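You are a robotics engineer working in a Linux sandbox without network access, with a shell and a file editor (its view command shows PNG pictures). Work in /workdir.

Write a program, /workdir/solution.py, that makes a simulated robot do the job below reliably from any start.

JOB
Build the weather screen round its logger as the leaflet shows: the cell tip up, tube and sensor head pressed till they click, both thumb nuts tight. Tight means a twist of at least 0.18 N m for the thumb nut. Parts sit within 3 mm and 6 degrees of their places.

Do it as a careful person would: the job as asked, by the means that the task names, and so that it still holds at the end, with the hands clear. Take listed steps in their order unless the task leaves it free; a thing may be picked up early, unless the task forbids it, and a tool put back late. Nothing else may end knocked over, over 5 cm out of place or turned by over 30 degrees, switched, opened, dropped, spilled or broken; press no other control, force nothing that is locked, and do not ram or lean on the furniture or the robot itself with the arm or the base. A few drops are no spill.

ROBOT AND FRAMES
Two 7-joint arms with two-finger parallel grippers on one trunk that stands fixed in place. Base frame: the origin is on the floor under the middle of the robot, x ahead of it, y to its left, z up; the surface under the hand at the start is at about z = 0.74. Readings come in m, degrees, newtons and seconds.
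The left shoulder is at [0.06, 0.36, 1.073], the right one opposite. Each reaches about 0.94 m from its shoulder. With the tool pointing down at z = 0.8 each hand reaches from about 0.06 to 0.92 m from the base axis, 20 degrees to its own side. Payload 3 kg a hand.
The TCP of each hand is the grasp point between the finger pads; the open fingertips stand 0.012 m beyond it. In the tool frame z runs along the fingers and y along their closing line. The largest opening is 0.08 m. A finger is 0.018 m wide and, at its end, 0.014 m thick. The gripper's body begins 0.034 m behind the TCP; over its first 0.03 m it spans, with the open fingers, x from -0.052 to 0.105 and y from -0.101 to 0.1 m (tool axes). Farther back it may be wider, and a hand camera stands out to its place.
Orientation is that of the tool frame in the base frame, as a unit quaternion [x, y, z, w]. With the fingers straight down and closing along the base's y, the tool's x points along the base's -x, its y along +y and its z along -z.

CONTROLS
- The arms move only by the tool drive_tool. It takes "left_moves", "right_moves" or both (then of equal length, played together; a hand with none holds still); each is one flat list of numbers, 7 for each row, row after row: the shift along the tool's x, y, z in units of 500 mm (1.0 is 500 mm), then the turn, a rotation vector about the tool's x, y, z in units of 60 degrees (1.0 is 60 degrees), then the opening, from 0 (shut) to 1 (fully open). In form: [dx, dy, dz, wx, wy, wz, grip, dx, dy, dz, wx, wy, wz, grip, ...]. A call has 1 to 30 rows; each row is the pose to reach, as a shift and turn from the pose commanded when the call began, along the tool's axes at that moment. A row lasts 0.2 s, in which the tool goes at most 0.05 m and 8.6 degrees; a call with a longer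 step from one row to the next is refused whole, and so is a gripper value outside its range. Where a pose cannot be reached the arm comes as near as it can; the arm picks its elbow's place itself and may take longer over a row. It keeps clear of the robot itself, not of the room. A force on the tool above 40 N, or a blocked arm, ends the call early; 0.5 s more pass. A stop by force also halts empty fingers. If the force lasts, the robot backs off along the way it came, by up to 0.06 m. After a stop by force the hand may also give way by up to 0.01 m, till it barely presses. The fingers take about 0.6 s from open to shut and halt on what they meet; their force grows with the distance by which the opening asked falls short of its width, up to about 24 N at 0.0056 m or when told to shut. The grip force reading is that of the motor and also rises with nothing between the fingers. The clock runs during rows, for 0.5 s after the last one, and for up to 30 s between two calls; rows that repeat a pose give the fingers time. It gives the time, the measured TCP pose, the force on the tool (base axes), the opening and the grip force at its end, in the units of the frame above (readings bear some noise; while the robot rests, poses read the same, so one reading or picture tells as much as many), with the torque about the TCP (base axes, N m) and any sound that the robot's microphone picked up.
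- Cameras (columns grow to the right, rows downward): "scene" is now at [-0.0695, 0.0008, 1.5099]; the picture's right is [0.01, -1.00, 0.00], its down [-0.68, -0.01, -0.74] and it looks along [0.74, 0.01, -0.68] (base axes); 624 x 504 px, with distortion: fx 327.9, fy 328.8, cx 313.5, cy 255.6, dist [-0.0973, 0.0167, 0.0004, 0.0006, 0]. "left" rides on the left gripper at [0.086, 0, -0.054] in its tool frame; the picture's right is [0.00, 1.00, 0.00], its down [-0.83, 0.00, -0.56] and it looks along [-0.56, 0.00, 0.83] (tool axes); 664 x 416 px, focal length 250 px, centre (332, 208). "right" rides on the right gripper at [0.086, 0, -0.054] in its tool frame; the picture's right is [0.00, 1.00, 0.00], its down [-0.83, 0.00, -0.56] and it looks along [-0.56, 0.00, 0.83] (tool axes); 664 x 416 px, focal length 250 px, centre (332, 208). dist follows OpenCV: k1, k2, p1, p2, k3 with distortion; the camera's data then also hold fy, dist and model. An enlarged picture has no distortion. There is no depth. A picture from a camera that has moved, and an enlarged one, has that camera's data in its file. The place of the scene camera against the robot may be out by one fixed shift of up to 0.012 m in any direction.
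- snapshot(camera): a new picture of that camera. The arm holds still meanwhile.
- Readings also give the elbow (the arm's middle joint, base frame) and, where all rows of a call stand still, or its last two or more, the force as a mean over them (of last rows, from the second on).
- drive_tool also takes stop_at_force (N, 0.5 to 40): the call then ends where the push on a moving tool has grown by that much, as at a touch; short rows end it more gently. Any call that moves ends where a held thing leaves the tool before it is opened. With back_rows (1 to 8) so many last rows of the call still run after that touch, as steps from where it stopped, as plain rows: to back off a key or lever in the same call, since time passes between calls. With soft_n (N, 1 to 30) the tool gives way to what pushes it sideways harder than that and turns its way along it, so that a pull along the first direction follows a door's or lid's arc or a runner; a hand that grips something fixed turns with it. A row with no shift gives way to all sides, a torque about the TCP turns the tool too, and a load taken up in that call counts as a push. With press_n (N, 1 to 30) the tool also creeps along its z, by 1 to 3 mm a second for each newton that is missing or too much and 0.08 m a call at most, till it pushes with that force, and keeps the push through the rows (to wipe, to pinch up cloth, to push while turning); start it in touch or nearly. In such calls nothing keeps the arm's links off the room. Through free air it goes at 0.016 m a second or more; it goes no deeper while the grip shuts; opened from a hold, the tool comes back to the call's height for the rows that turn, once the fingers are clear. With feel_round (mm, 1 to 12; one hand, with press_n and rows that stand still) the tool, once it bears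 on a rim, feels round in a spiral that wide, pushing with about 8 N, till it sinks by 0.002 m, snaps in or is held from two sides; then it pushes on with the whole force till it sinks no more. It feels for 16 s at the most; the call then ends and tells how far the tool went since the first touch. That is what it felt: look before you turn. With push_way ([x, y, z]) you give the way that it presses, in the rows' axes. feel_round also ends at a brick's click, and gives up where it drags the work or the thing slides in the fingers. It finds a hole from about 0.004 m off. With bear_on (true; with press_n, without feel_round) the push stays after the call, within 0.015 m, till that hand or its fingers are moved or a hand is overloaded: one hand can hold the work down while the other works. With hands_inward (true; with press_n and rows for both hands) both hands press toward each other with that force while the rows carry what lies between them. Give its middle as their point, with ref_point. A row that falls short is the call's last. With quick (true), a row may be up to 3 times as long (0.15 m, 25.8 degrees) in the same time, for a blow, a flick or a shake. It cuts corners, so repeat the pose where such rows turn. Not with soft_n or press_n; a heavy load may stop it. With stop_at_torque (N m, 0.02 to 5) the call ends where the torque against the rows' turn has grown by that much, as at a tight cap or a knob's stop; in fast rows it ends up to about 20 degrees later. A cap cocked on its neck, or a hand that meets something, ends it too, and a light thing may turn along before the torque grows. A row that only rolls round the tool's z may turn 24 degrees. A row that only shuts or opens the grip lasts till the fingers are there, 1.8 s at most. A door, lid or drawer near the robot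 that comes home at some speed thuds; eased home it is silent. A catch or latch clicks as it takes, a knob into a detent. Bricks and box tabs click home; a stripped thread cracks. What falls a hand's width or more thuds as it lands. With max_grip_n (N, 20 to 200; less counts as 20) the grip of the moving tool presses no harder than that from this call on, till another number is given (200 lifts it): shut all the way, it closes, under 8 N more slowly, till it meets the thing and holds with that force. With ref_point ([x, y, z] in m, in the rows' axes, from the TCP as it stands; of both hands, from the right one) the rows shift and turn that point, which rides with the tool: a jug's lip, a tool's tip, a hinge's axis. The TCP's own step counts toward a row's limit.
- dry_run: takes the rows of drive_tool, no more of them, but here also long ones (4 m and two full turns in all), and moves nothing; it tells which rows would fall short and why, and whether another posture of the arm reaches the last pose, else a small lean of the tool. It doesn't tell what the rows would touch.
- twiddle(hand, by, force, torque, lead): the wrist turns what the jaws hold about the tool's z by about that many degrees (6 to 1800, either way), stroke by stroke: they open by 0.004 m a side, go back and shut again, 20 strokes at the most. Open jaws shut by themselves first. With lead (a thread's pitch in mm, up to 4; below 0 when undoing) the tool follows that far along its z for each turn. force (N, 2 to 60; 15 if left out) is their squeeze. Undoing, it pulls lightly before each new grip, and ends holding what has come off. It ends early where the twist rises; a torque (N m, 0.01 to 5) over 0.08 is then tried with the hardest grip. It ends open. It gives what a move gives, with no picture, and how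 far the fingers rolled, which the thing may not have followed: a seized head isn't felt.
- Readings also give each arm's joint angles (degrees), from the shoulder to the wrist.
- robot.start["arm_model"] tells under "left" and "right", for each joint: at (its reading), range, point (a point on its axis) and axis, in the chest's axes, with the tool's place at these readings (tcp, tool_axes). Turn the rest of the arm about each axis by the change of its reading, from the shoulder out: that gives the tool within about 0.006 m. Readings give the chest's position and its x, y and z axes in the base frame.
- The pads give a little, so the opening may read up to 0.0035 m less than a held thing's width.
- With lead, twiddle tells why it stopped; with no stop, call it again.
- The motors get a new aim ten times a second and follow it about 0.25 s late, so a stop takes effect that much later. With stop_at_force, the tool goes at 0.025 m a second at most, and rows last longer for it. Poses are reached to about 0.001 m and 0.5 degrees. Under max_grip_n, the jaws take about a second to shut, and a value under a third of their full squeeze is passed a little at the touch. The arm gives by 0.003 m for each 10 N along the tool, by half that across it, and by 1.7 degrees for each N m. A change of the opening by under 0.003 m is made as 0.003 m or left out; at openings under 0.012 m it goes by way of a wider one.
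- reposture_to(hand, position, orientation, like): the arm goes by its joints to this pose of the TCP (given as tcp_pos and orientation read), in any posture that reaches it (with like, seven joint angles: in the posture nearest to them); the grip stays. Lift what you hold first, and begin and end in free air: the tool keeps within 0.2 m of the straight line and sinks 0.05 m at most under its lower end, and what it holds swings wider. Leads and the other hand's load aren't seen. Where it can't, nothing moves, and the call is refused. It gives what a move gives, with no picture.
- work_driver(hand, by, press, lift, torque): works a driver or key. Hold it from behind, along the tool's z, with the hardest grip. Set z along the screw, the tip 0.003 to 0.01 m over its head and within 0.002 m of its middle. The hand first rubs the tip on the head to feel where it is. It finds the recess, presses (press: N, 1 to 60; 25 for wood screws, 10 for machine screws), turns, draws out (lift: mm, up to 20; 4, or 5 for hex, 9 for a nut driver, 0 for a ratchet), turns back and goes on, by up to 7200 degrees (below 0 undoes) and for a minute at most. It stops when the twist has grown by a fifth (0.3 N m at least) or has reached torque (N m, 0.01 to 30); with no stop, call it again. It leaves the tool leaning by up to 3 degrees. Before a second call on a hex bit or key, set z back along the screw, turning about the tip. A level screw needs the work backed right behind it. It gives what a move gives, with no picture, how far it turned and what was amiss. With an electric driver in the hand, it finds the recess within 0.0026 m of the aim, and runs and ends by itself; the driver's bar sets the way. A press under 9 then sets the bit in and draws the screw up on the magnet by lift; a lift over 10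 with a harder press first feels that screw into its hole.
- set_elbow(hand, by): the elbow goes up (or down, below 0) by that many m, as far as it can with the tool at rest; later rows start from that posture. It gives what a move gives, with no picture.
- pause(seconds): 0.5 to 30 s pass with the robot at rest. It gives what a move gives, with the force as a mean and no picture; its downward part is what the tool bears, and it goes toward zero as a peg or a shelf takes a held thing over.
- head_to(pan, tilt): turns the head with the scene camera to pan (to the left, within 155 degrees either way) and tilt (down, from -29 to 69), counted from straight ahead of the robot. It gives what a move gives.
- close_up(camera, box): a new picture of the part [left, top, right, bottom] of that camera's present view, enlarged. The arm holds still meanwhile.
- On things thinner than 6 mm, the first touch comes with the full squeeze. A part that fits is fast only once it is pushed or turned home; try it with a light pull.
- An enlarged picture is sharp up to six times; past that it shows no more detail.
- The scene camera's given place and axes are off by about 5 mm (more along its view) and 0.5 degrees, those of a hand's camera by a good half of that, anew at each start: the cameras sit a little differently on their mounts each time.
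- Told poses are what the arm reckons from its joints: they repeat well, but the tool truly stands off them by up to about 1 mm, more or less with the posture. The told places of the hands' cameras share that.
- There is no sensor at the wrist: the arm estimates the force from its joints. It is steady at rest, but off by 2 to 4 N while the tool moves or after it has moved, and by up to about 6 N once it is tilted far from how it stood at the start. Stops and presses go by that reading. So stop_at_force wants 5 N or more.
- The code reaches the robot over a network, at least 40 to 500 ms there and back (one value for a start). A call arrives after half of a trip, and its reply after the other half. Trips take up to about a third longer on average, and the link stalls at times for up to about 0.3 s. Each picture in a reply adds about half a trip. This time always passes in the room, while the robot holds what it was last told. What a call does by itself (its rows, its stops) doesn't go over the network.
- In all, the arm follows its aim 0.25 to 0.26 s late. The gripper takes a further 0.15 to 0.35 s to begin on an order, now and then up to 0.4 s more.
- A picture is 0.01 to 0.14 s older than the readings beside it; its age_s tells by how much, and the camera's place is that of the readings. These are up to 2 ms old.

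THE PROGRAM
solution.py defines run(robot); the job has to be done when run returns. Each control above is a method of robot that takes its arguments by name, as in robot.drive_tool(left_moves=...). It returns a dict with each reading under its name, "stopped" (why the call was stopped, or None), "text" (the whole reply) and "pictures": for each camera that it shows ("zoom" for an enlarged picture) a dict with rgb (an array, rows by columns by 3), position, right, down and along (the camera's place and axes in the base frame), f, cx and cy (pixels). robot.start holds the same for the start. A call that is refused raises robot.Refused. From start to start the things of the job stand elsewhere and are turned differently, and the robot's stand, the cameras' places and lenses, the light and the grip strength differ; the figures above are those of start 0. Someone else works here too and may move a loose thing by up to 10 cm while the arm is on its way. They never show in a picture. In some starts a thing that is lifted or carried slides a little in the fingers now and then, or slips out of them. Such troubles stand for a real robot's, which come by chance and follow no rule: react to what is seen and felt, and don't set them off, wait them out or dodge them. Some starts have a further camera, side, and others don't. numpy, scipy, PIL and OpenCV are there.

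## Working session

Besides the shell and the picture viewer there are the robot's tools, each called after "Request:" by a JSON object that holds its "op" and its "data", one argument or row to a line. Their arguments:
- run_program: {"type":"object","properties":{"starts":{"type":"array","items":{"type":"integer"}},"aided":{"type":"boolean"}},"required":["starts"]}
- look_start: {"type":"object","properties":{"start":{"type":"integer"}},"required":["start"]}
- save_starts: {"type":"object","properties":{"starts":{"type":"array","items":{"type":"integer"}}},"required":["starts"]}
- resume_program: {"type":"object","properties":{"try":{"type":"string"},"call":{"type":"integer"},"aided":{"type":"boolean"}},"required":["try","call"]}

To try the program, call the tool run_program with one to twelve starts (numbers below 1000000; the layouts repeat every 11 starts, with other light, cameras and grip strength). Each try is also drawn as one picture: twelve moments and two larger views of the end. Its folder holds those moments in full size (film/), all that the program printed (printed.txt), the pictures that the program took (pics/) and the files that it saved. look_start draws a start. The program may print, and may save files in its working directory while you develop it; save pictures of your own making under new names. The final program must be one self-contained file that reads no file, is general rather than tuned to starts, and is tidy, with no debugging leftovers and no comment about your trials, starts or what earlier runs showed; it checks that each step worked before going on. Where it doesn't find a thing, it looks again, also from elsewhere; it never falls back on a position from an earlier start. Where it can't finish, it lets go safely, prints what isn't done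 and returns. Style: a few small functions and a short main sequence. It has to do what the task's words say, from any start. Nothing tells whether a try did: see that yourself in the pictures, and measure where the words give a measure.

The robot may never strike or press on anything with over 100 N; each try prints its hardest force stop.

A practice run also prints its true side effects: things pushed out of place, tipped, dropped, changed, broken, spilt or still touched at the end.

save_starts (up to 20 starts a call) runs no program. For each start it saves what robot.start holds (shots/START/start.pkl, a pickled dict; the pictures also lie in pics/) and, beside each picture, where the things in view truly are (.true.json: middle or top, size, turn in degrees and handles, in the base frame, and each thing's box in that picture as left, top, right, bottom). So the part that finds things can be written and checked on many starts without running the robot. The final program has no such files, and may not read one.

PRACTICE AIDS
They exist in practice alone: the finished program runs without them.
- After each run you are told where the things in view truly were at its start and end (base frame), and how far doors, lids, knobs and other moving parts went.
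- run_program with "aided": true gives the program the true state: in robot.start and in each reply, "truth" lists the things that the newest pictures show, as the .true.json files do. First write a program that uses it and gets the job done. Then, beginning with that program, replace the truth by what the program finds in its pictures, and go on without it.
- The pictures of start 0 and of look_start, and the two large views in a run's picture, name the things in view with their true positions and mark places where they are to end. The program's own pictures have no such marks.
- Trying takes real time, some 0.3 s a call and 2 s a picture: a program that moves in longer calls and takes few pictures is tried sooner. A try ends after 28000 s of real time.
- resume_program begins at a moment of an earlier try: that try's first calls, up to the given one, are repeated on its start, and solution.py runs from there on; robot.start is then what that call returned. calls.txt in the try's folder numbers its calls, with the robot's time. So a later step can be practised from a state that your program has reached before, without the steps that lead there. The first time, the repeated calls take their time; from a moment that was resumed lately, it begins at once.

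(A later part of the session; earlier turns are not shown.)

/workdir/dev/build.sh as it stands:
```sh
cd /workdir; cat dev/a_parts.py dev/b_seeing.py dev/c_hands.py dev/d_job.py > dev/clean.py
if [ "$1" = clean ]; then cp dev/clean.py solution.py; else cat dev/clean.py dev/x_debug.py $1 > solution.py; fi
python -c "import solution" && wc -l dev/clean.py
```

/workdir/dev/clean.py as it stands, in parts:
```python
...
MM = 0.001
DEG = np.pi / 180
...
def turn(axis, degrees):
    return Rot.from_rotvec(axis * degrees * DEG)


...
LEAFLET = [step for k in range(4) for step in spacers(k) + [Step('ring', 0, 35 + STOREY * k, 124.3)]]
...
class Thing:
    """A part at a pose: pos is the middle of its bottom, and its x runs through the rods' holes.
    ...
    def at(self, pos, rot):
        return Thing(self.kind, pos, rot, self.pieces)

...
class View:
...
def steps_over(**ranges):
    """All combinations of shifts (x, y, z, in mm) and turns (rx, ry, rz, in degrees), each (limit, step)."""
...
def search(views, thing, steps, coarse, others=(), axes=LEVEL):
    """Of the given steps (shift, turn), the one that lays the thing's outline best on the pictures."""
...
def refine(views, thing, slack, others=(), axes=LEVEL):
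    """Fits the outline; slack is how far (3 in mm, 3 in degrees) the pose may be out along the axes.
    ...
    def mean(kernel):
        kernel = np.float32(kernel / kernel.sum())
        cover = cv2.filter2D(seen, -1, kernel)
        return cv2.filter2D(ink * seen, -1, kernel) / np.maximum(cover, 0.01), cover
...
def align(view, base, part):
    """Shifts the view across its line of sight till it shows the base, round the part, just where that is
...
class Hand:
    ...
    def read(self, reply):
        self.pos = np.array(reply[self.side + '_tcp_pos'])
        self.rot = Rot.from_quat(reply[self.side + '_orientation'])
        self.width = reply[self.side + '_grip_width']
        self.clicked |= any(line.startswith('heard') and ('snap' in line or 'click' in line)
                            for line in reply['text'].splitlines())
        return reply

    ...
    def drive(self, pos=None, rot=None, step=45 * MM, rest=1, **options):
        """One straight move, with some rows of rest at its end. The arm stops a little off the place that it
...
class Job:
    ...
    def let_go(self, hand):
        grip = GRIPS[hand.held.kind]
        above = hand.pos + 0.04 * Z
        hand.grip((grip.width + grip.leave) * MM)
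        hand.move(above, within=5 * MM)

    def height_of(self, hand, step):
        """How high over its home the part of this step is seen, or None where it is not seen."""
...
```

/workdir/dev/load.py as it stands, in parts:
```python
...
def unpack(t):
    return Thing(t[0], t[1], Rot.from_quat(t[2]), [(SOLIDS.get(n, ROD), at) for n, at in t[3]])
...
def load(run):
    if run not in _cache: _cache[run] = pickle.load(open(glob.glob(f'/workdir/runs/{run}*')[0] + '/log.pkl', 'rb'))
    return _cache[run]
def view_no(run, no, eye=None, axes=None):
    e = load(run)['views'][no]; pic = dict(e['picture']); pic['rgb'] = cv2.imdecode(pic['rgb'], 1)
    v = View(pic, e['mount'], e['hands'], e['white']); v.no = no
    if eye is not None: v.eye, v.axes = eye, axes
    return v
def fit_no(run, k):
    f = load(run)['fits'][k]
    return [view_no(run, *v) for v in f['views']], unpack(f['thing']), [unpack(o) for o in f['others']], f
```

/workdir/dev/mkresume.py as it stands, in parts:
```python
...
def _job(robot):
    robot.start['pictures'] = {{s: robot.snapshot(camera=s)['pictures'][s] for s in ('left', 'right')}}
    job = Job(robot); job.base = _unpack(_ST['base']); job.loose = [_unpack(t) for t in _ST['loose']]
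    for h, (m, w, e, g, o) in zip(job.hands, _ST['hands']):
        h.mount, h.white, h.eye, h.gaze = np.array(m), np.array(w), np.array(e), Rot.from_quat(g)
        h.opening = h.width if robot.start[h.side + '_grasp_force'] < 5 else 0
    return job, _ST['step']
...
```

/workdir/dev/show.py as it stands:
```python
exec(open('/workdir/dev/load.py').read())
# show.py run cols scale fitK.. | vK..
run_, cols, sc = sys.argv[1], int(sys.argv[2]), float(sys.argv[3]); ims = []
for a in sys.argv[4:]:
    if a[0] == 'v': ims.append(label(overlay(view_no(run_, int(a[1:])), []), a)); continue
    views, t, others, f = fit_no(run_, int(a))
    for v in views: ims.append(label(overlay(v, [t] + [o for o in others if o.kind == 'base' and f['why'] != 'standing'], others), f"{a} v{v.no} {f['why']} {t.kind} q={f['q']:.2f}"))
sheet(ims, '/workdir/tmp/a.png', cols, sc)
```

```bash
cd /workdir && awk '/STEP 0 /{p=1} /STEP 1 /{p=0} p' runs/016_start41/log.txt | grep -v " align " | cut -c1-200 | head -30; python dev/show.py 016_start33 4 0.6 10 14 18 82 && cp tmp/a.png tmp/b.png && python dev/show.py 016_start41 4 0.6 12 16 20 43 && python -c "
import cv2,numpy as np
cv2.imwrite('tmp/a.png', np.vstack([cv2.imread('tmp/b.png'), cv2.imread('tmp/a.png')]))"
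```

```text
  60.6 STEP 0 Step(kind='spacer', x=-43, home=31.0, mouth=136.5) call 40
  60.6  plan spacer [ 677.4 -168.8  748.9] tilt [0. 0.] yaw 0.0 ('right', '(-0,15)', '(-0,15)')
  70.7   fit8 v[15] standing q=0.88 spacer [ 676.6 -169.3  750.2] tilt [0. 0.] yaw 0.0
  73.9   lower 17.5 -> 17.4
  81.8   fit9 v[16, 17] sight q=0.49 base [740.4 -28.  740.5] tilt [0. 0.] yaw -89.6
  81.8   fit12 v[16, 17] sight q=0.43 spacer [740.2  15.4 889.4] tilt [13.1 -0.1] yaw 0.3
  81.8   sight: shift [-2.3  0.8  0.3] in base [-43.4   0.1 148.8] dyaw 89.9 w 12.2
  84.1   fit13 v[18, 19] sight q=0.54 base [741.1 -28.3 740.5] tilt [0. 0.] yaw -89.6
  84.1   fit16 v[18, 19] sight q=0.48 spacer [743.4  13.9 889.5] tilt [ 0.2 -0.6] yaw 0.0
  84.1   sight: shift [ 1.  -0.2  0.7] in base [-42.3   2.6 149. ] dyaw 89.6 w 12.2
  88.0   lower 9.2 -> 9.6
  89.5    #60 right [738.1  14.8 886.7] w 12.2 F [-1.0, -0.8, 0.9] ["stopped in row 4 (right hand): the force on the tool changed by as much as was asked; the commanded pose now lies on the row's line
  89.5   lower 34.6 -> 1.9
  91.9   fit17 v[20, 21] sight q=0.56 base [741.1 -28.3 740.5] tilt [0. 0.] yaw -89.6
  91.9   fit20 v[20, 21] sight q=0.54 spacer [741.2  14.6 889.2] tilt [ 0.8 -0.3] yaw 0.0
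  91.9   sight: shift [ 0.2 -0.1  0.4] in base [-42.9   0.5 148.7] dyaw 89.6 w 12.2
  95.8   lower 9.3 -> 9.2
  97.3    #67 right [737.8  14.4 886.8] w 12.2 F [-2.0, 0.3, -0.2] ["stopped in row 4 (right hand): the force on the tool changed by as much as was asked; the commanded pose now lies on the row's line
  97.3   lower 35.1 -> 1.9
  99.7   fit21 v[22, 23] sight q=0.55 base [740.9 -28.3 740.5] tilt [0. 0.] yaw -89.6
  99.7   fit24 v[22, 23] sight q=0.52 spacer [740.1  15.  888.9] tilt [ 2.5 -0.4] yaw -0.0
  99.7   sight: shift [-0.6  0.1  0. ] in base [-43.3  -0.5 148.4] dyaw 89.6 w 12.2
 103.4   lower 8.8 -> 8.6
 104.8    #74 right [737.1  15.  887.5] w 12.2 F [-1.6, -1.2, 3.3] ["stopped in row 4 (right hand): the force on the tool changed by as much as was asked; the commanded pose now lies on the row's line
 104.8   lower 35.2 -> 1.1
 107.2   fit25 v[24, 25] sight q=0.58 base [741.2 -28.4 740.5] tilt [0. 0.] yaw -89.6
 107.2   fit28 v[24, 25] sight q=0.83 spacer [741.5  14.5 888. ] tilt [-14.3  -0.2] yaw 0.3
 107.2   sight: shift [ 1.1 -0.3 -1. ] in base [-42.9   0.6 147.5] dyaw 89.9 w 12.2
 109.0   fit29 v[26, 27] sight q=0.56 base [740.6 -28.1 740.5] tilt [0. 0.] yaw -89.6
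 109.0   fit32 v[26, 27] sight q=0.66 spacer [740.1  14.7 888.7] tilt [-2.5  0.3] yaw 0.4
```

View /workdir/tmp/a.png

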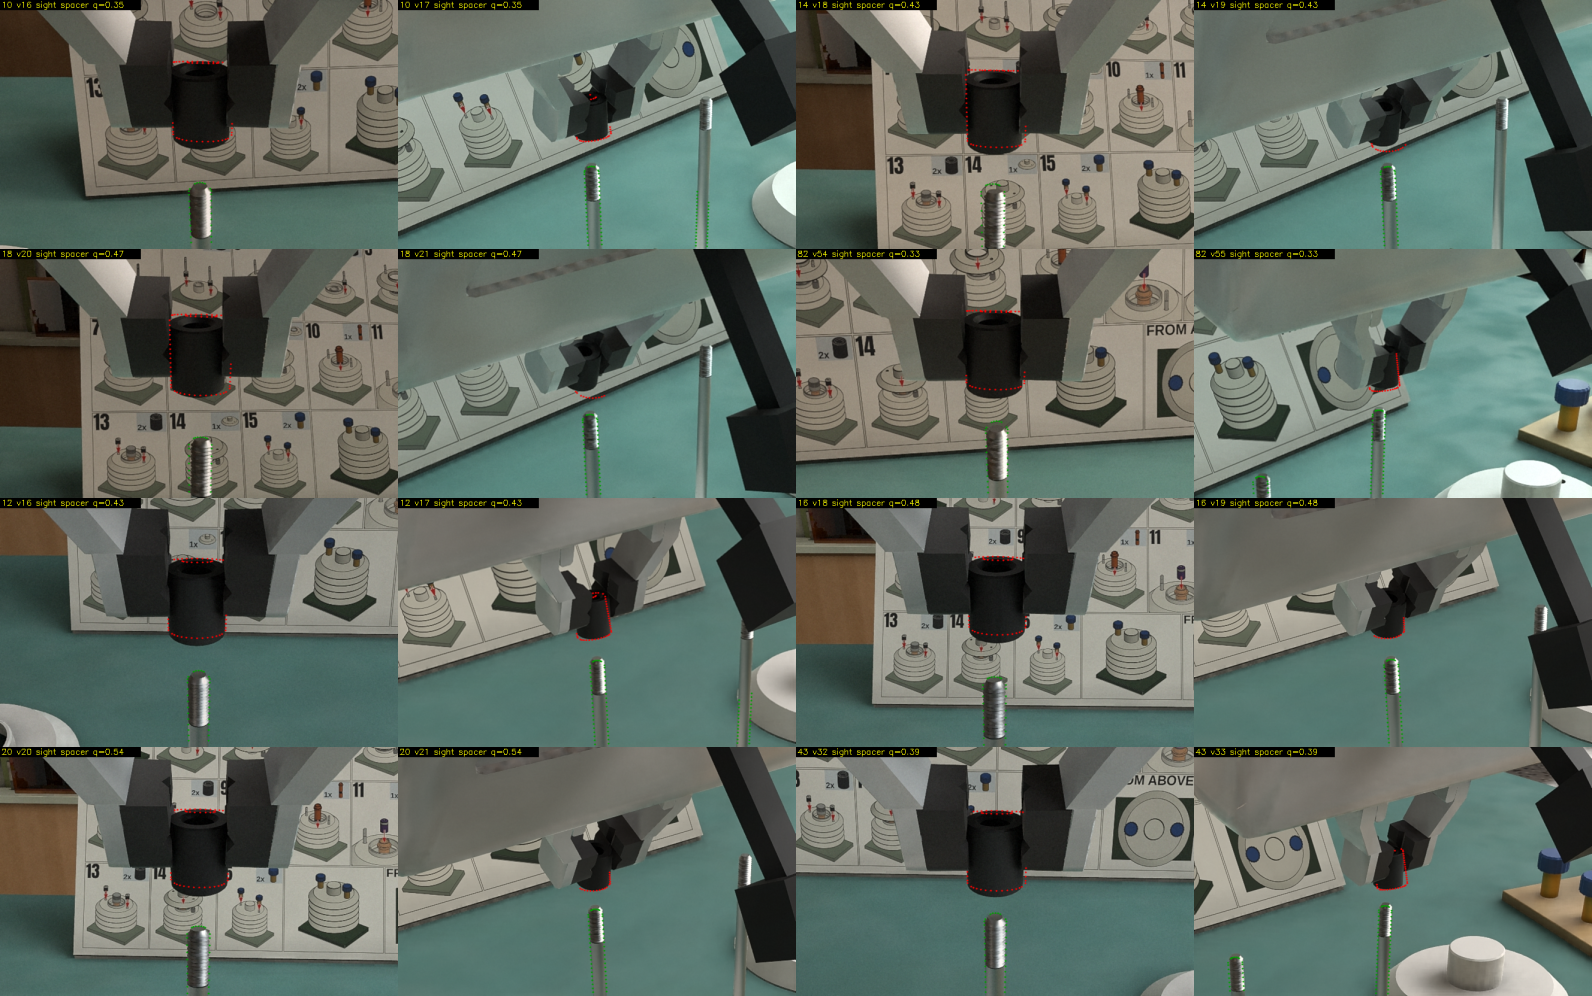

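```bash
cd /workdir && grep -h calibrated runs/016_start{33,41,40,35}/log.txt | cut -c1-150; cat > dev/t11.py <<'EOF'
exec(open('/workdir/dev/load.py').read())
for run_, k in [('016_start33', 10), ('016_start33', 14), ('016_start33', 82), ('016_start41', 12), ('016_start41', 16), ('016_start41', 43)]:
    k = k if load(run_)['fits'][k]['thing'][0] == 'spacer' else k + 2
    views, t, others, f = fit_no(run_, k)
    raw = [view_no(run_, v.no) for v in views]
    hpos, hrot, _ = [h for h in views[0].hands if np.linalg.norm(h[0] - t.pos) < 0.15][0]
    inhand = lambda t: f'{hrot.inv().apply(t.pos - hpos) * 1000} ry {hrot.inv().apply(t.axis)[0] / DEG:.1f}'
    print(run_, k, 'align', [(v.eye - r.eye) * 1000 for v, r in zip(views, raw)], 'was', inhand(t), 'search', inhand(unpack(f['start'])))
    nominal = Thing('spacer', hpos + hrot.apply(np.array([4.2, 0, 17.5]) * MM), hrot * turn(Y, 180 + 12.3))
    for name, vs in (('own raw', raw[:1]), ('own', views[:1]), ('both', views)):
        s = search(vs, nominal, steps_over(x=(8, 1), z=(8, 1), ry=(15, 2.5)), 1, others, hrot)
        r, q = refine(vs, s, [2, 1.5, 2, 0.7, 3, 0.7], others, hrot)
        r2, q2 = refine(vs, nominal, [2, 1.5, 2, 0.7, 3, 0.7], others, hrot)
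        print('   ', name, 'search', inhand(s), 'refined', inhand(r), '%.2f' % q, 'direct', inhand(r2), '%.2f' % q2)
EOF
python dev/t11.py
```

```text
  23.0 calibrated right [-3.3 -2.8  1.8 -3.9  0.6 -1.1] base [763.6 -22.4 738.3] tilt [0. 0.] yaw -74.2 [ 5.6  0.  -8.1]
  55.6 calibrated left [ -1.4   3.6  -5.2  -8.1 -11.2   3.5] base [763.1 -22.8 740.1] tilt [0. 0.] yaw -74.7 [-5.5  0.  -4.2]
  21.7 calibrated right [-0.3  1.  -0.6  2.5  0.7 -1.8] base [742.5 -28.3 740.6] tilt [0. 0.] yaw -89.3 [ 0.6  0.  -3. ]
  52.1 calibrated left [ 0.7 -1.  -5.8 -6.1 -0.7  9. ] base [743.  -28.8 740.5] tilt [0. 0.] yaw -89.6 [ 3.2  0.  -4.9]
  24.7 calibrated right [-1.4  0.9 -7.7 -1.5  3.  -0.8] base [746.2 -11.2 740.7] tilt [0. 0.] yaw -83.3 [-3.   0.   0.1]
  57.3 calibrated left [ 0.2  1.1  2.1 -3.7  1.9  3.2] base [744.  -10.7 740.7] tilt [0. 0.] yaw -84.0 [-3.7  0.   1.2]
  22.3 calibrated right [ 3.7 -3.4  6.6 -2.6 -6.3  2.4] base [745.  -21.9 740.2] tilt [0. 0.] yaw -98.1 [-8.3  0.   3.1]
  53.8 calibrated left [-1.7  2.7  4.  -2.7 -0.2  0.5] base [745.4 -23.8 740.7] tilt [0. 0.] yaw -98.1 [-3.9  0.   0.9]
016_start33 10 align [array([ 0.2, -0. ,  0.6]), array([ 0.2, -0.1,  0.7])] was [ 7.3 -0.7 14.3] ry -27.6 search [ 7.1  0.1 14.4] ry -21.9
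    own raw search [ 5.7  0.  16.6] ry -9.8 refined [ 4.2 -0.2 17.9] ry -12.5 0.85 direct [ 4.1 -0.2 17.9] ry -12.6 0.88
    own search [ 5.2  0.  16.5] ry -12.2 refined [ 3.8 -0.3 17.4] ry -12.6 0.88 direct [ 3.8 -0.3 17.4] ry -12.6 0.88
    both search [ 6.2  0.  14.2] ry -17.0 refined [ 7.3 -0.7 14.4] ry -27.1 0.36 direct [ 5.5 -0.4 16.4] ry -13.0 0.53
016_start33 14 align [array([-0.1, -0.2, -0.6]), array([ 0.2, -0.1,  0.5])] was [ 9.9 -1.  14. ] ry -29.6 search [10.3 -0.7 14.3] ry -27.6
    own raw search [ 3.7 -0.  18.4] ry -14.6 refined [ 4.2 -0.2 17.8] ry -12.8 0.89 direct [ 4.2 -0.2 17.8] ry -12.8 0.93
    own search [ 4.2 -0.  18.5] ry -12.2 refined [ 4.6 -0.4 18.4] ry -12.7 0.91 direct [ 4.6 -0.4 18.3] ry -12.8 0.93
    both search [ 5.2 -0.  18.2] ry -17.0 refined [ 5.5 -0.5 17.7] ry -14.4 0.67 direct [ 4.5 -0.4 18.4] ry -12.6 0.73
016_start33 82 align [array([-0.5,  0. , -0.8]), array([ 0.2, -0.2,  0.7])] was [ 6.7 -0.1 15.2] ry -27.5 search [ 6.3 -0.7 15.8] ry -19.7
    own raw search [ 2.7  0.  17.6] ry -9.8 refined [ 3.6  0.2 17. ] ry -12.7 0.89 direct [ 3.6  0.2 17. ] ry -12.7 0.86
    own search [ 2.7  0.  18.6] ry -9.8 refined [ 4.3  0.2 17.7] ry -12.6 0.87 direct [ 4.3  0.2 17.7] ry -12.7 0.86
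    both search [ 6.2 -0.  16.5] ry -12.2 refined [ 5.9  0.  16.7] ry -13.2 0.51 direct [ 5.9  0.1 16.7] ry -13.2 0.52
016_start41 12 align [array([-0.5,  0. , -0.9]), array([ 0.3, -0.2,  0.5])] was [ 6.5  0.5 16.5] ry -27.0 search [ 5.4 -0.4 17.1] ry -19.7
    own raw search [ 3.2 -0.  18.5] ry -12.2 refined [ 4.2  0.5 17.6] ry -12.6 0.91 direct [ 4.3  0.5 17.6] ry -12.6 0.91
    own search [ 3.2 -0.  19.5] ry -12.2 refined [ 4.9  0.5 18.4] ry -12.7 0.91 direct [ 4.9  0.5 18.4] ry -12.6 0.90
    both search [ 5.2  0.  17.2] ry -17.0 refined [ 6.4  0.5 16.5] ry -26.7 0.40 direct [ 5.8  0.5 17.7] ry -12.8 0.62
016_start41 16 align [array([-0.1, -0.1, -0.3]), array([ 0.2, -0.1,  0.6])] was [ 5.3  0.3 16.4] ry -27.4 search [ 5.   0.5 16.8] ry -24.8
    own raw search [ 3.2 -0.  18.5] ry -12.2 refined [ 4.   0.4 17.7] ry -12.8 0.93 direct [ 4.   0.4 17.7] ry -12.8 0.93
    own search [ 3.2 -0.  18.5] ry -12.2 refined [ 4.3  0.4 17.9] ry -12.8 0.93 direct [ 4.3  0.4 17.9] ry -12.8 0.93
    both search [ 3.2 -0.  17.7] ry -7.3 refined [ 4.6  0.3 17.7] ry -12.8 0.73 direct [ 4.6  0.3 17.7] ry -13.0 0.71
016_start41 43 align [array([-0.6, -0. , -1. ]), array([ 0.2, -0.2,  0.8])] was [ 8.2  0.2 14.6] ry -27.8 search [ 6.   0.2 16.2] ry -17.8
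    own raw search [ 3.2 -0.  17.5] ry -12.2 refined [ 3.5  0.6 17.1] ry -12.7 0.90 direct [ 3.5  0.6 17.1] ry -12.7 0.91
    own search [ 2.2  0.  19.5] ry -12.2 refined [ 4.3  0.6 18. ] ry -12.7 0.91 direct [ 4.4  0.6 18. ] ry -12.7 0.91
    both search [ 5.7  0.  16.1] ry -19.4 refined [ 8.2  0.2 14.6] ry -27.8 0.39 direct [ 5.6  0.5 17.1] ry -12.8 0.58
```

```bash
cd /workdir && for a in "33 6" "34 11" "35 15" "40 1" "40 3" "42 0" "42 15" "42 13"; do set -- $a; echo "== $a"; awk "/STEP /{p=0} /STEP $2 /{p=1} p" runs/016_start$1/log.txt | grep -v -E " align |survey|sight q=.* base|height" | sed 's/\["stopped.*//; s/sight: shift/S/; s/  */ /g' | cut -c1-120 | grep -v -E "STEP|standing" | head -12; done
```

```text
== 33 6
 300.3 plan spacer [ 659.2 -271.6 746.4] tilt [0. 0.] yaw 0.0 ('right', '(-0,15)', '(-0,15)')
 313.2 lower 16.2 -> 16.4
 321.5 fit116 v[72, 73] sight q=0.52 spacer [748.9 17.1 890.3] tilt [ 1. -1.] yaw 0.3
 321.5 S [-1.5 -0.4 0.8] in base [-41.9 -2.6 150.2] dyaw 75.5 w 12.5
 325.7 lower 8.5 -> 7.8
 327.9 #240 right [751.9 19.5 875.6] w 12.5 F [0.8, -1.5, 0.3] 
 327.9 lower 35.7 -> 13.8
 330.4 fit120 v[74, 75] sight q=0.51 spacer [750.1 18.9 888.7] tilt [ 1.3 -0.3] yaw 0.2
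 330.4 S [-0.4 0.2 0.2] in base [-42.9 -0.3 148.6] dyaw 75.3 w 12.5
 334.8 lower 9.1 -> 6.1
 338.6 fit124 v[76, 77] sight q=0.56 spacer [751.4 18.8 888.3] tilt [-0.5 0.2] yaw 0.2
 338.6 S [ 1. -0. -0.3] in base [-42.8 0.7 148.2] dyaw 75.3 w 12.5
== 34 11
 442.2 plan ring [659.5 363.5 739.7] tilt [0. 0.] yaw 85.9 ('left', '(32,15)', '(32,15)')
 456.1 lower 12.2 -> 12.4
 466.2 fit97 v[64, 65] sight q=0.75 ring [778.6 -6. 889.9] tilt [ 0.1 -0. ] yaw 86.0
 466.2 S [ 0.4 -0.2 0.5] in base [ -0.7 -0.4 149.4] dyaw 1.7 w 56.1
 471.6 lower 9.0 -> 9.9
 474.2 #281 left [778.2 -7.4 875. ] w 55.8 F [-5.1, 0.3, 0.0] 
 474.2 lower 28.5 -> 13.6
 477.1 fit101 v[66, 67] sight q=0.62 ring [781.3 -5.3 889.3] tilt [-6.3 -4.9] yaw 84.9
 477.1 S [2.6 2.1 0.1] in base [ -1.4 2.1 148.9] dyaw 2.1 w 56.1
 480.2 fit105 v[68, 69] sight q=0.74 ring [778.6 -7.1 889.3] tilt [-0.1 0.6] yaw 84.1
 480.2 S [-0.6 -0.4 0.1] in base [ 0.8 -0.4 148.9] dyaw -1.5 w 56.1
 485.6 lower 8.9 -> 9.3
== 35 15
 514.1 plan spacer [ 657.8 -387.8 748.2] tilt [0. 0.] yaw 0.0 ('right', '(-0,10)', '(64,10)')
 522.0 lower 15.9 -> 15.8
 530.5 fit145 v[90, 91] sight q=0.82 spacer [749.3 22.4 893.7] tilt [-3.9 -6.9] yaw 64.0
 530.5 S [-0.1 1.5 0.1] in base [-45.3 -1.2 153. ] dyaw -17.8 w 12.2
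 532.2 fit149 v[92, 93] sight q=0.78 spacer [749.6 20.7 893.2] tilt [-0.1 -0.1] yaw 63.9
 532.2 S [0.1 0.1 0.2] in base [-43.6 -0.6 152.4] dyaw -17.9 w 12.2
 536.1 lower 9.3 -> 9.4
 538.1 #391 right [751.5 21. 879.4] w 12.2 F [0.5, 1.0, 0.5] 
 538.1 lower 27.1 -> 9.5
 539.3 fit153 v[94, 95] sight q=0.80 spacer [750.2 19.8 892. ] tilt [-0.4 -1. ] yaw 63.9
 539.3 S [-0.1 0.1 -0.3] in base [-43.1 0.4 151.3] dyaw -17.9 w 12.2
 543.0 lower 8.7 -> 5.6
== 40 1
 97.7 plan spacer [ 657. -149.6 749.1] tilt [0. 0.] yaw 0.0 ('right', '(-8,15)', '(-0,15)')
 106.7 lower 17.2 -> 17.3
 114.5 fit19 v[20, 21] sight q=0.72 spacer [747.7 -55.5 889.3] tilt [ 2. -0.9] yaw 8.4
 114.5 S [-1.4 -1.7 -0. ] in base [ 44.2 -1.4 148.6] dyaw -87.6 w 12.4
 120.0 lower 8.9 -> 9.4
 122.2 #77 right [750.1 -52.3 878.3] w 12.4 F [3.2, 1.9, -1.1] 
 122.2 lower 34.5 -> 11.4
 124.8 fit23 v[22, 23] sight q=0.72 spacer [749.4 -54.7 888.9] tilt [-4.2 -1.9] yaw 8.4
 124.8 S [ 0.7 0.1 -0.3] in base [ 43.7 0.7 148.2] dyaw -87.7 w 12.4
 126.8 fit27 v[24, 25] sight q=0.73 spacer [748.2 -53.8 889.1] tilt [ 3.3 -0.3] yaw 8.2
 126.8 S [-0.5 0.4 0.1] in base [ 42.8 -0.5 148.4] dyaw -87.8 w 12.4
 128.9 fit31 v[26, 27] sight q=0.81 spacer [749.7 -54.3 888.9] tilt [-0.8 -0.2] yaw 8.2
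== 40 3
 170.0 plan spacer [ 701.3 -205.3 749.2] tilt [0. 0.] yaw 0.0 ('right', '(-8,15)', '(-0,15)')
 182.0 lower 17.2 -> 18.0
 190.5 fit45 v[34, 35] sight q=0.60 spacer [739.8 31.3 889.7] tilt [-1.9 0.1] yaw 8.0
 190.5 S [-0.5 -1.4 0.2] in base [-41. 2.1 149.1] dyaw -88.3 w 12.3
 194.8 lower 8.5 -> 2.7
 198.7 fit49 v[36, 37] sight q=0.63 spacer [738.3 33.1 888.9] tilt [-0.7 -0.3] yaw 7.9
 198.7 S [ 0.4 -0.2 -0.5] in base [-42.2 1.6 148.2] dyaw -88.4 w 12.3
 203.1 lower 9.1 -> 3.9
 207.0 fit53 v[38, 39] sight q=0.57 spacer [736.6 34.1 888.9] tilt [-0.2 -0.9] yaw 7.9
 207.0 S [-0.3 0.2 -0.8] in base [-43.2 0.2 148.2] dyaw -88.4 w 12.3
 211.2 lower 8.6 -> 4.2
 215.1 fit57 v[40, 41] sight q=0.58 spacer [736.4 33.6 889.2] tilt [-0.4 -0.4] yaw 7.9
== 42 0
 67.9 plan spacer [ 696.8 -207.9 748.7] tilt [0. 0.] yaw 0.0 ('right', '(-8,15)', '(-0,15)')
 82.0 lower 16.7 -> 17.1
 90.2 fit12 v[16, 17] sight q=0.77 spacer [762. 14.8 891. ] tilt [ 0.9 -0.8] yaw 8.2
 90.2 S [-1.1 -0.6 0.8] in base [-41.7 0.4 149.6] dyaw -69.6 w 12.5
 94.6 lower 9.2 -> 9.3
 96.8 #58 right [763.5 16.6 877.3] w 12.5 F [0.3, -0.2, 0.8] 
 96.8 lower 34.9 -> 12.4
 99.4 fit16 v[18, 19] sight q=0.76 spacer [762.5 15.8 890. ] tilt [-0.9 -0.3] yaw 7.8
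 99.4 S [ 0.3 -0.1 0. ] in base [-42.8 0.6 148.6] dyaw -70.0 w 12.5
 103.6 lower 8.6 -> 8.2
 106.8 lower 35.4 -> 35.7
== 42 15
 617.3 plan spacer [ 663.1 -406.4 749.4] tilt [0. 0.] yaw 0.0 ('right', '(-0,15)', '(56,15)')
 626.1 lower 16.7 -> 16.2
 635.0 fit152 v[101, 102] sight q=0.83 spacer [761.9 15.9 893.6] tilt [-3.8 -5.1] yaw 56.3
 635.0 S [ 0.4 0.7 -0.3] in base [-43.4 -0.5 152.2] dyaw -21.8 w 12.5
 637.2 fit156 v[103, 104] sight q=0.87 spacer [760.9 14.5 895.5] tilt [2.9 4.2] yaw 56.2
 637.2 S [-1.2 -1.5 1.2] in base [-41.9 -1.2 154.1] dyaw -21.9 w 12.5
 639.5 fit160 v[105, 106] sight q=0.56 spacer [762. 16.3 894.2] tilt [-2.8 -4.7] yaw 56.5
 639.5 S [ 0.3 0.3 -0.2] in base [-43.9 -0.7 152.7] dyaw -21.6 w 12.5
 641.6 fit164 v[107, 108] sight q=0.77 spacer [763.1 17.1 892.8] tilt [0.1 0.2] yaw 56.3
 641.6 S [ 1.3 1.5 -0.5] in base [-44.7 0. 151.4] dyaw -21.8 w 12.5
 645.9 lower 8.8 -> 5.7
 648.5 fit168 v[109, 110] sight q=0.77 spacer [762.5 16.4 892.8] tilt [-0.2 -0.4] yaw 56.3
== 42 13
 557.0 plan cell [ 772.6 -408.2 749.4] tilt [0. 0.] yaw 0.0 ('right', '(-0,10)', '(-0,10)')
 565.5 lower 14.9 -> 15.1
 574.2 fit134 v[91, 92] sight q=0.73 cell [751.9 -25.8 890.1] tilt [-3.1 0.1] yaw -0.6
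 574.2 S [-1.4 0.1 1. ] in base [ -0.1 -1. 148.7] dyaw -78.7 w 13.3
 576.5 fit138 v[93, 94] sight q=0.65 cell [753.7 -26. 889.4] tilt [0.5 0.4] yaw -0.6
 576.5 S [ 0.6 -0.1 -0.1] in base [ -0.4 0.5 147.9] dyaw -78.7 w 13.3
 580.8 lower 8.8 -> 10.2
 582.3 lower 8.3 -> 5.8
```

```bash
cd /workdir && awk "/STEP /{p=0} /STEP 15 /{p=1} p" runs/016_start35/log.txt | grep -v -E " align |sight q=.* base" | sed 's/\["stopped.*//; s/sight: shift/S/; s/  */ /g' | cut -c1-260 | sed -n '20,42p'; cat > dev/r1.py <<'EOF'
def _run(robot):
    job, k = _job(robot)
    h = job.hands[0]
    show = lambda r: print(h.pos * 1000, r['right_ft_force'], r['stopped'] and r['stopped'][:90])
    for k in range(7):
        show(h.drive(h.aim - 1.5 * MM * Z, rest=2))
    h.held = Thing('spacer', [0, 0, 0])
    job.let_go(h)
    print(job.height_of(h, LEAFLET[0]))
EOF
python dev/mkresume.py 016_start42 58 dev/r1.py
```

```text
 552.4 fit161 v[98, 99] sight q=0.82 spacer [751.5 19.7 892.8] tilt [-0.6 -1.4] yaw 64.0
 552.4 S [ 1.1 -0.5 -0.1] in base [-43.4 1.5 152. ] dyaw -17.9 w 12.2
 556.0 lower 8.6 -> 7.6
 558.0 #409 right [749.9 22.1 880.7] w 12.2 F [0.9, 0.7, 0.9] 
 558.0 lower 28.3 -> 9.7
 559.2 SETBACK the spacer did not go on call 410
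 563.0 #412 right [ 659.1 -378.6 926.4] w 0.0 F [0.6, -0.2, 0.5] ['heard: thud', 'stopped in row 10 (right hand): the held thing left the tool; the commanded pose is now the measured one']
 563.0 SETBACK the spacer slipped out of the fingers call 412
 568.7 fit162 v[100, 101] locate q=0.45 base [743.9 -22.2 740.7] tilt [0. 0.] yaw -97.6
 571.6 survey right (0.66, 0.3) nut(890,-342,748) roof(851,-203,739) spacer(671,-323,749) spacer(607,-388,749)
 579.6 survey right (0.87, 0.3) spacer(671,-323,749) spacer(607,-388,749) nut(835,-348,748) nut(889,-341,749) roof(851,-202,739)
 586.2 survey left (0.66, 0.3) spacer(671,-323,749) spacer(607,-388,749) nut(835,-348,748) nut(889,-341,749) roof(851,-202,739)
 593.8 survey left (0.87, 0.3) spacer(671,-323,749) spacer(607,-388,749) nut(835,-348,748) nut(889,-341,749) roof(851,-202,739)
 597.7 STEP 15 Step(kind='spacer', x=-43, home=104.2, mouth=136.5) call 432
 597.7 plan spacer [ 670.8 -322.5 748.7] tilt [0. 0.] yaw 0.0 ('right', '(-0,10)', '(64,10)')
 601.5 fit163 v[106] standing q=0.87 spacer [ 670. -322. 749.8] tilt [0. 0.] yaw 0.0
 604.6 lower 16.5 -> 16.6
 613.1 fit167 v[107, 108] sight q=0.77 spacer [750.2 21.4 893.6] tilt [-3.8 -7.3] yaw 64.3
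 613.1 S [0. 0.7 0.1] in base [-44.5 1.6 152.9] dyaw -18.0 w 12.5
 615.0 fit171 v[109, 110] sight q=0.81 spacer [749.9 20.5 892.8] tilt [-0.3 0.3] yaw 64.3
 615.0 S [ 0. 0.3 -0.2] in base [-43.3 1.5 152.1] dyaw -18.1 w 12.5
 618.9 lower 9.7 -> 9.7
 621.7 lower 27.3 -> 27.0
889 dev/clean.py
state of call 41 step 0
```

Request:
{"op": "resume_program", "data": {
  "try": "016_start42",
  "call": 58
}}

```text
start 42: the program ran to its end; ended at 110 s after 12 calls; force stops 0; side effects: none; picture: runs/019_start42/film.png
truly, at the start (base frame, m): screen base middle [0.754, -0.026, 0.808], turned -102.0 degrees; louvre ring middle [0.671, 0.172, 0.752], turned -92.0 degrees; louvre ring middle [0.656, 0.35, 0.752], turned -105.0 degrees; louvre ring middle [0.839, 0.171, 0.752], turned -69.0 degrees; louvre ring middle [0.85, 0.378, 0.752], turned -101.0 degrees; screen roof middle [0.913, -0.172, 0.759], turned -89.0 degrees; spacer middle [0.646, -0.201, 0.757], turned -100.0 degrees; spacer middle [0.638, -0.25, 0.757], turned -100.0 degrees; spacer middle [0.629, -0.299, 0.757], turned -100.0 degrees; spacer middle [0.621, -0.349, 0.757], turned -100.0 degrees; spacer middle [0.613, -0.398, 0.757], turned -100.0 degrees; spacer middle [0.695, -0.209, 0.757], turned -100.0 degrees; spacer middle [0.687, -0.258, 0.757], turned -100.0 degrees; spacer middle [0.679, -0.308, 0.757], turned -100.0 degrees; spacer middle [0.67, -0.357, 0.757], turned -100.0 degrees; logger tube middle [0.89, -0.443, 0.796], turned -77.0 degrees
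truly, at the end (base frame, m): screen base middle [0.754, -0.026, 0.808], turned -102.0 degrees; louvre ring middle [0.671, 0.172, 0.752], turned -92.0 degrees; louvre ring middle [0.656, 0.35, 0.752], turned -105.0 degrees; louvre ring middle [0.839, 0.171, 0.752], turned -69.0 degrees; louvre ring middle [0.85, 0.378, 0.752], turned -101.0 degrees; screen roof middle [0.913, -0.172, 0.759], turned -89.0 degrees; spacer middle [0.646, -0.201, 0.757], turned -100.0 degrees; spacer middle [0.638, -0.25, 0.757], turned -100.0 degrees; spacer middle [0.629, -0.299, 0.757], turned -100.0 degrees; spacer middle [0.621, -0.349, 0.757], turned -100.0 degrees; spacer middle [0.613, -0.398, 0.757], turned -100.0 degrees; spacer middle [0.763, 0.017, 0.779], turned -94.0 degrees; spacer middle [0.687, -0.258, 0.757], turned -100.0 degrees; spacer middle [0.679, -0.308, 0.757], turned -100.0 degrees; spacer middle [0.67, -0.357, 0.757], turned -100.0 degrees; spacer middle [0.662, -0.406, 0.757], turned -100.0 degrees
[763.2  16.6 877.8] [-0.6, -0.7, 4.1] None
[763.1  16.6 877.7] [-1.1, -1.1, 5.5] None
[763.1  16.5 877.6] [-1.3, -1.3, 6.3] None
[763.4  16.7 871.2] [-1.0, -0.2, 0.2] None
[763.4  16.5 870.5] [0.8, 0.2, 1.1] None
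[763.3  16.5 869. ] [0.3, 0.1, 0.3] None
[763.4  16.4 867.9] [-0.2, -0.5, 0.4] None
0.00010691810148277803
cpu 0 []
```

```bash
cd /workdir && cat > dev/t9.py <<'EOF'
exec(open('/workdir/dev/load.py').read())
from collections import defaultdict
for run_ in sys.argv[1:]:
    log = load(run_); fits = log['fits']; base0 = unpack(list(log['states'].values())[0]['base'])
    rows = defaultdict(list)
    for k, f in enumerate(fits):
        if f['why'] != 'sight' or f['thing'][0] == 'base': continue
        views = [view_no(run_, v[0]) for v in f['views']]
        base = unpack(f['others'][0]).at(base0.pos, base0.rot); old = unpack(f['thing'])
        hpos, hrot, _ = [h for h in views[0].hands if np.linalg.norm(h[0] - old.pos) < 0.15][0]
        if old.kind == 'spacer': old = Thing('spacer', hpos + hrot.apply(np.array([4.6, 0, 17.4]) * MM), hrot * turn(Y, 180 + 15))
        s = search(views[:1], old, steps_over(x=(8, 1), z=(8, 1), ry=(15, 2.5)), 1, [base], hrot)
        s, q = refine(views[:1], s, [2, 1.5, 2, 0.7, 3, 0.7], [base], hrot)
        e0 = [v.eye.copy() for v in views]
        qa = [align(v, base, s) for v in views]
        s2, q2 = refine(views, s.at(s.pos + views[0].eye - e0[0], s.rot), [1, 1, 1, 0, 0, 0], [base])
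        rows[old.kind].append(np.r_[k, q * 100, q2 * 100, np.array(qa) * 100, hrot.inv().apply(s.pos - hpos) * 1000, hrot.inv().apply(s.axis)[:2] / DEG, (s2.pos - s.pos) * 1000, hrot.inv().apply(s.pos - unpack(f['thing']).pos)[0] * 1000])
    print(run_)
    for kind, r in rows.items():
        r = np.array(r); print(f'  {kind:6} n={len(r):2} minq', r[:, 1:5].min(0), 'inhand', r[:, 5:10].mean(0), '+-', r[:, 5:10].std(0), 'corr', r[:, 10:13].mean(0), '+-', r[:, 10:13].std(0), 'dx', r[:, 13].mean().round(1), 'worst', int(r[r[:, 1].argmin(), 0]))
EOF
(python dev/t9.py 016_start33 016_start35 016_start40 > tmp/o1.txt &  python dev/t9.py 016_start34 016_start41 016_start42 > tmp/o2.txt; wait); cat tmp/o1.txt tmp/o2.txt
```

```text
016_start33
  spacer n=28 minq [82.2 56.9 32.2 58.7] inhand [  4.1  -0.1  17.6 -12.9  -0.3] +- [0.5 0.1 0.4 0.2 0.2] corr [-0.6 -0.4  0.6] +- [0.4 0.1 0.8] dx -2.9 worst 153
  ring   n= 3 minq [50.5 43.1 15.7 49.7] inhand [  6.8  -0.3  30.1 -12.9   0.2] +- [1.3 0.3 0.7 2.4 0.2] corr [ 0.3 -0.5  0.2] +- [0.6 0.3 0.7] dx -0.4 worst 109
016_start35
  spacer n=23 minq [78.  57.3 13.2 42.1] inhand [  3.8   0.5  17.3 -11.1  -0.1] +- [1.1 0.2 0.5 4.3 0.2] corr [-0.4 -0.3  0.5] +- [0.5 0.5 0.5] dx -0.4 worst 167
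  ring   n= 4 minq [71.8 44.5 33.3 60.4] inhand [  9.6  -0.3  28.3 -18.1   0.2] +- [3.1 0.1 1.4 5.8 0.2] corr [ 0.8  0.4 -0.2] +- [0.1 0.6 0.4] dx 0.2 worst 47
  tube   n= 1 minq [89.1 84.4 65.7 62.6] inhand [ 26.1  -1.   97.2 -14.3   0.8] +- [0. 0. 0. 0. 0.] corr [ 2.  -1.3  0.5] +- [0. 0. 0.] dx 0.1 worst 120
  cell   n= 2 minq [89.5 78.6 41.8 39.8] inhand [  5.6   0.4  29.9 -11.4   0.9] +- [0.2 0.1 0.1 0.7 0. ] corr [ 0.4 -1.6  0.8] +- [0.  0.  0.1] dx -0.5 worst 131
  head   n= 1 minq [98.8 89.  40.5 43.9] inhand [  5.8   0.6  24.2 -15.2  -0.5] +- [0. 0. 0. 0. 0.] corr [ 0.8 -1.3  0.7] +- [0. 0. 0.] dx -0.1 worst 138
  roof   n= 1 minq [75.1 55.4 64.3 64.7] inhand [  9.7   0.6  37.2 -14.7   0.1] +- [0. 0. 0. 0. 0.] corr [ 2.2 -1.7  0.7] +- [0. 0. 0.] dx 0.0 worst 189
  nut    n= 2 minq [93.7 80.8 45.4 51.8] inhand [  9.9   0.2  36.6 -14.2   0.8] +- [0.2 0.2 0.  0.2 0.1] corr [ 0.7 -1.6  1. ] +- [0.1 0.7 0.1] dx -1.4 worst 203
016_start40
  spacer n=17 minq [88.6 46.6 45.2 67.9] inhand [  4.3  -1.1  17.4 -11.7  -0.1] +- [0.5 0.1 0.5 1.4 0.1] corr [-1.3  0.6 -0. ] +- [0.3 0.2 0.8] dx -0.8 worst 23
  ring   n= 3 minq [71.5 33.9 25.6 51.4] inhand [  7.8  -0.4  28.6 -14.7   0. ] +- [0.2 0.1 0.6 0.1 0.1] corr [-0.8 -1.5 -0.9] +- [0.4 0.1 0.8] dx 0.3 worst 38
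016_start34
  spacer n=12 minq [86.  72.6 50.  53.6] inhand [  4.2  -0.1  17.7 -12.7  -0.1] +- [0.7 0.2 0.9 1.2 0.1] corr [ 0.1 -0.7 -0.1] +- [0.4 0.3 0.3] dx 0.0 worst 140
  ring   n= 6 minq [68.8 40.9 42.4 57.3] inhand [  7.   -0.2  29.3 -12.3  -0.1] +- [1.2 0.2 0.3 3.5 0.3] corr [ 0.1 -0.6 -0. ] +- [0.5 0.6 0.4] dx 0.0 worst 47
  tube   n= 1 minq [86.9 71.2 73.4 65.6] inhand [ 26.6   0.5  98.5 -13.7  -0.3] +- [0. 0. 0. 0. 0.] corr [ 0.1 -1.1  0.4] +- [0. 0. 0.] dx -0.2 worst 112
  cell   n= 1 minq [94.3 67.  47.8 56.8] inhand [  4.5  -0.2  28.8 -10.3  -0.1] +- [0. 0. 0. 0. 0.] corr [-1.  -1.3  0. ] +- [0. 0. 0.] dx -1.2 worst 119
  head   n= 1 minq [97.4 83.4 50.6 57.7] inhand [  6.8  -0.   24.8 -15.1  -0.3] +- [0. 0. 0. 0. 0.] corr [ 0.6 -1.1 -0.7] +- [0. 0. 0.] dx 0.1 worst 126
  roof   n= 1 minq [77.2 45.  78.3 69.8] inhand [ 10.8  -0.6  38.6 -14.7   0.5] +- [0. 0. 0. 0. 0.] corr [ 0.7 -1.7 -0.4] +- [0. 0. 0.] dx 2.0 worst 147
  nut    n= 2 minq [96.3 62.8 55.1 51.6] inhand [ 11.4  -0.1  36.  -16.5   0.1] +- [1.1 0.1 0.4 2.1 0.1] corr [-1.1 -0.8  0. ] +- [0.4 0.4 0. ] dx -0.9 worst 154
016_start41
  spacer n=14 minq [80.5 66.2 54.  49.4] inhand [  4.    0.3  17.5 -12.8  -0. ] +- [0.3 0.2 0.3 0.3 0.1] corr [ 0.2 -0.6  0.1] +- [0.3 0.1 0.2] dx -1.6 worst 28
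  ring   n= 2 minq [67.1 61.6 34.  64. ] inhand [  7.7   0.3  28.9 -14.6  -0.1] +- [0.2 0.1 0.1 0.1 0. ] corr [ 0.1 -0.7  0.6] +- [0.1 0.1 0. ] dx 0.0 worst 58
016_start42
  spacer n=20 minq [63.8 50.7 52.2 56.9] inhand [  4.4  -0.   17.5 -11.3  -0.1] +- [0.9 0.2 0.6 3.5 0.2] corr [-0.2 -0.4  0.5] +- [0.5 0.3 0.3] dx -1.1 worst 44
  ring   n= 5 minq [66.  52.8  6.  53. ] inhand [  6.3   0.2  30.4 -11.2   0.1] +- [1.  0.1 1.5 2.8 0.1] corr [ 0.1 -0.4  0.2] +- [0.2 0.3 0.1] dx -0.5 worst 33
  tube   n= 2 minq [75.  52.8 66.9 51.1] inhand [ 28.2  -0.6  94.5 -16.9   0.3] +- [0.1 0.  0.1 0.  0.1] corr [ 0.8 -0.2 -0.2] +- [0.2 0.  0.3] dx 0.8 worst 123
  cell   n= 2 minq [98.1 57.4 42.9 46.4] inhand [  4.4  -0.1  28.9 -10.5   0.7] +- [0.2 0.1 0.  0.1 0.1] corr [-1.7 -0.4  1.2] +- [0.1 0.1 0. ] dx -1.6 worst 138
  head   n= 1 minq [91.  64.9 39.4 45.1] inhand [  7.1   0.   24.3 -15.3  -0.4] +- [0. 0. 0. 0. 0.] corr [ 0.5 -0.4  0.5] +- [0. 0. 0.] dx -0.5 worst 145
  roof   n= 1 minq [79.8 69.6 78.6 66. ] inhand [ 21.9   0.1  32.1 -32.9   0. ] +- [0. 0. 0. 0. 0.] corr [ 0.2 -0.2  0.6] +- [0. 0. 0.] dx -0.3 worst 186
  nut    n= 3 minq [87.5 59.5 51.1 49.7] inhand [ 10.5   0.1  37.7 -14.5   0.1] +- [0.2 0.  0.4 0.2 0.1] corr [-1.  -0.6  1.1] +- [0.2 0.3 0. ] dx -1.3 worst 206
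```

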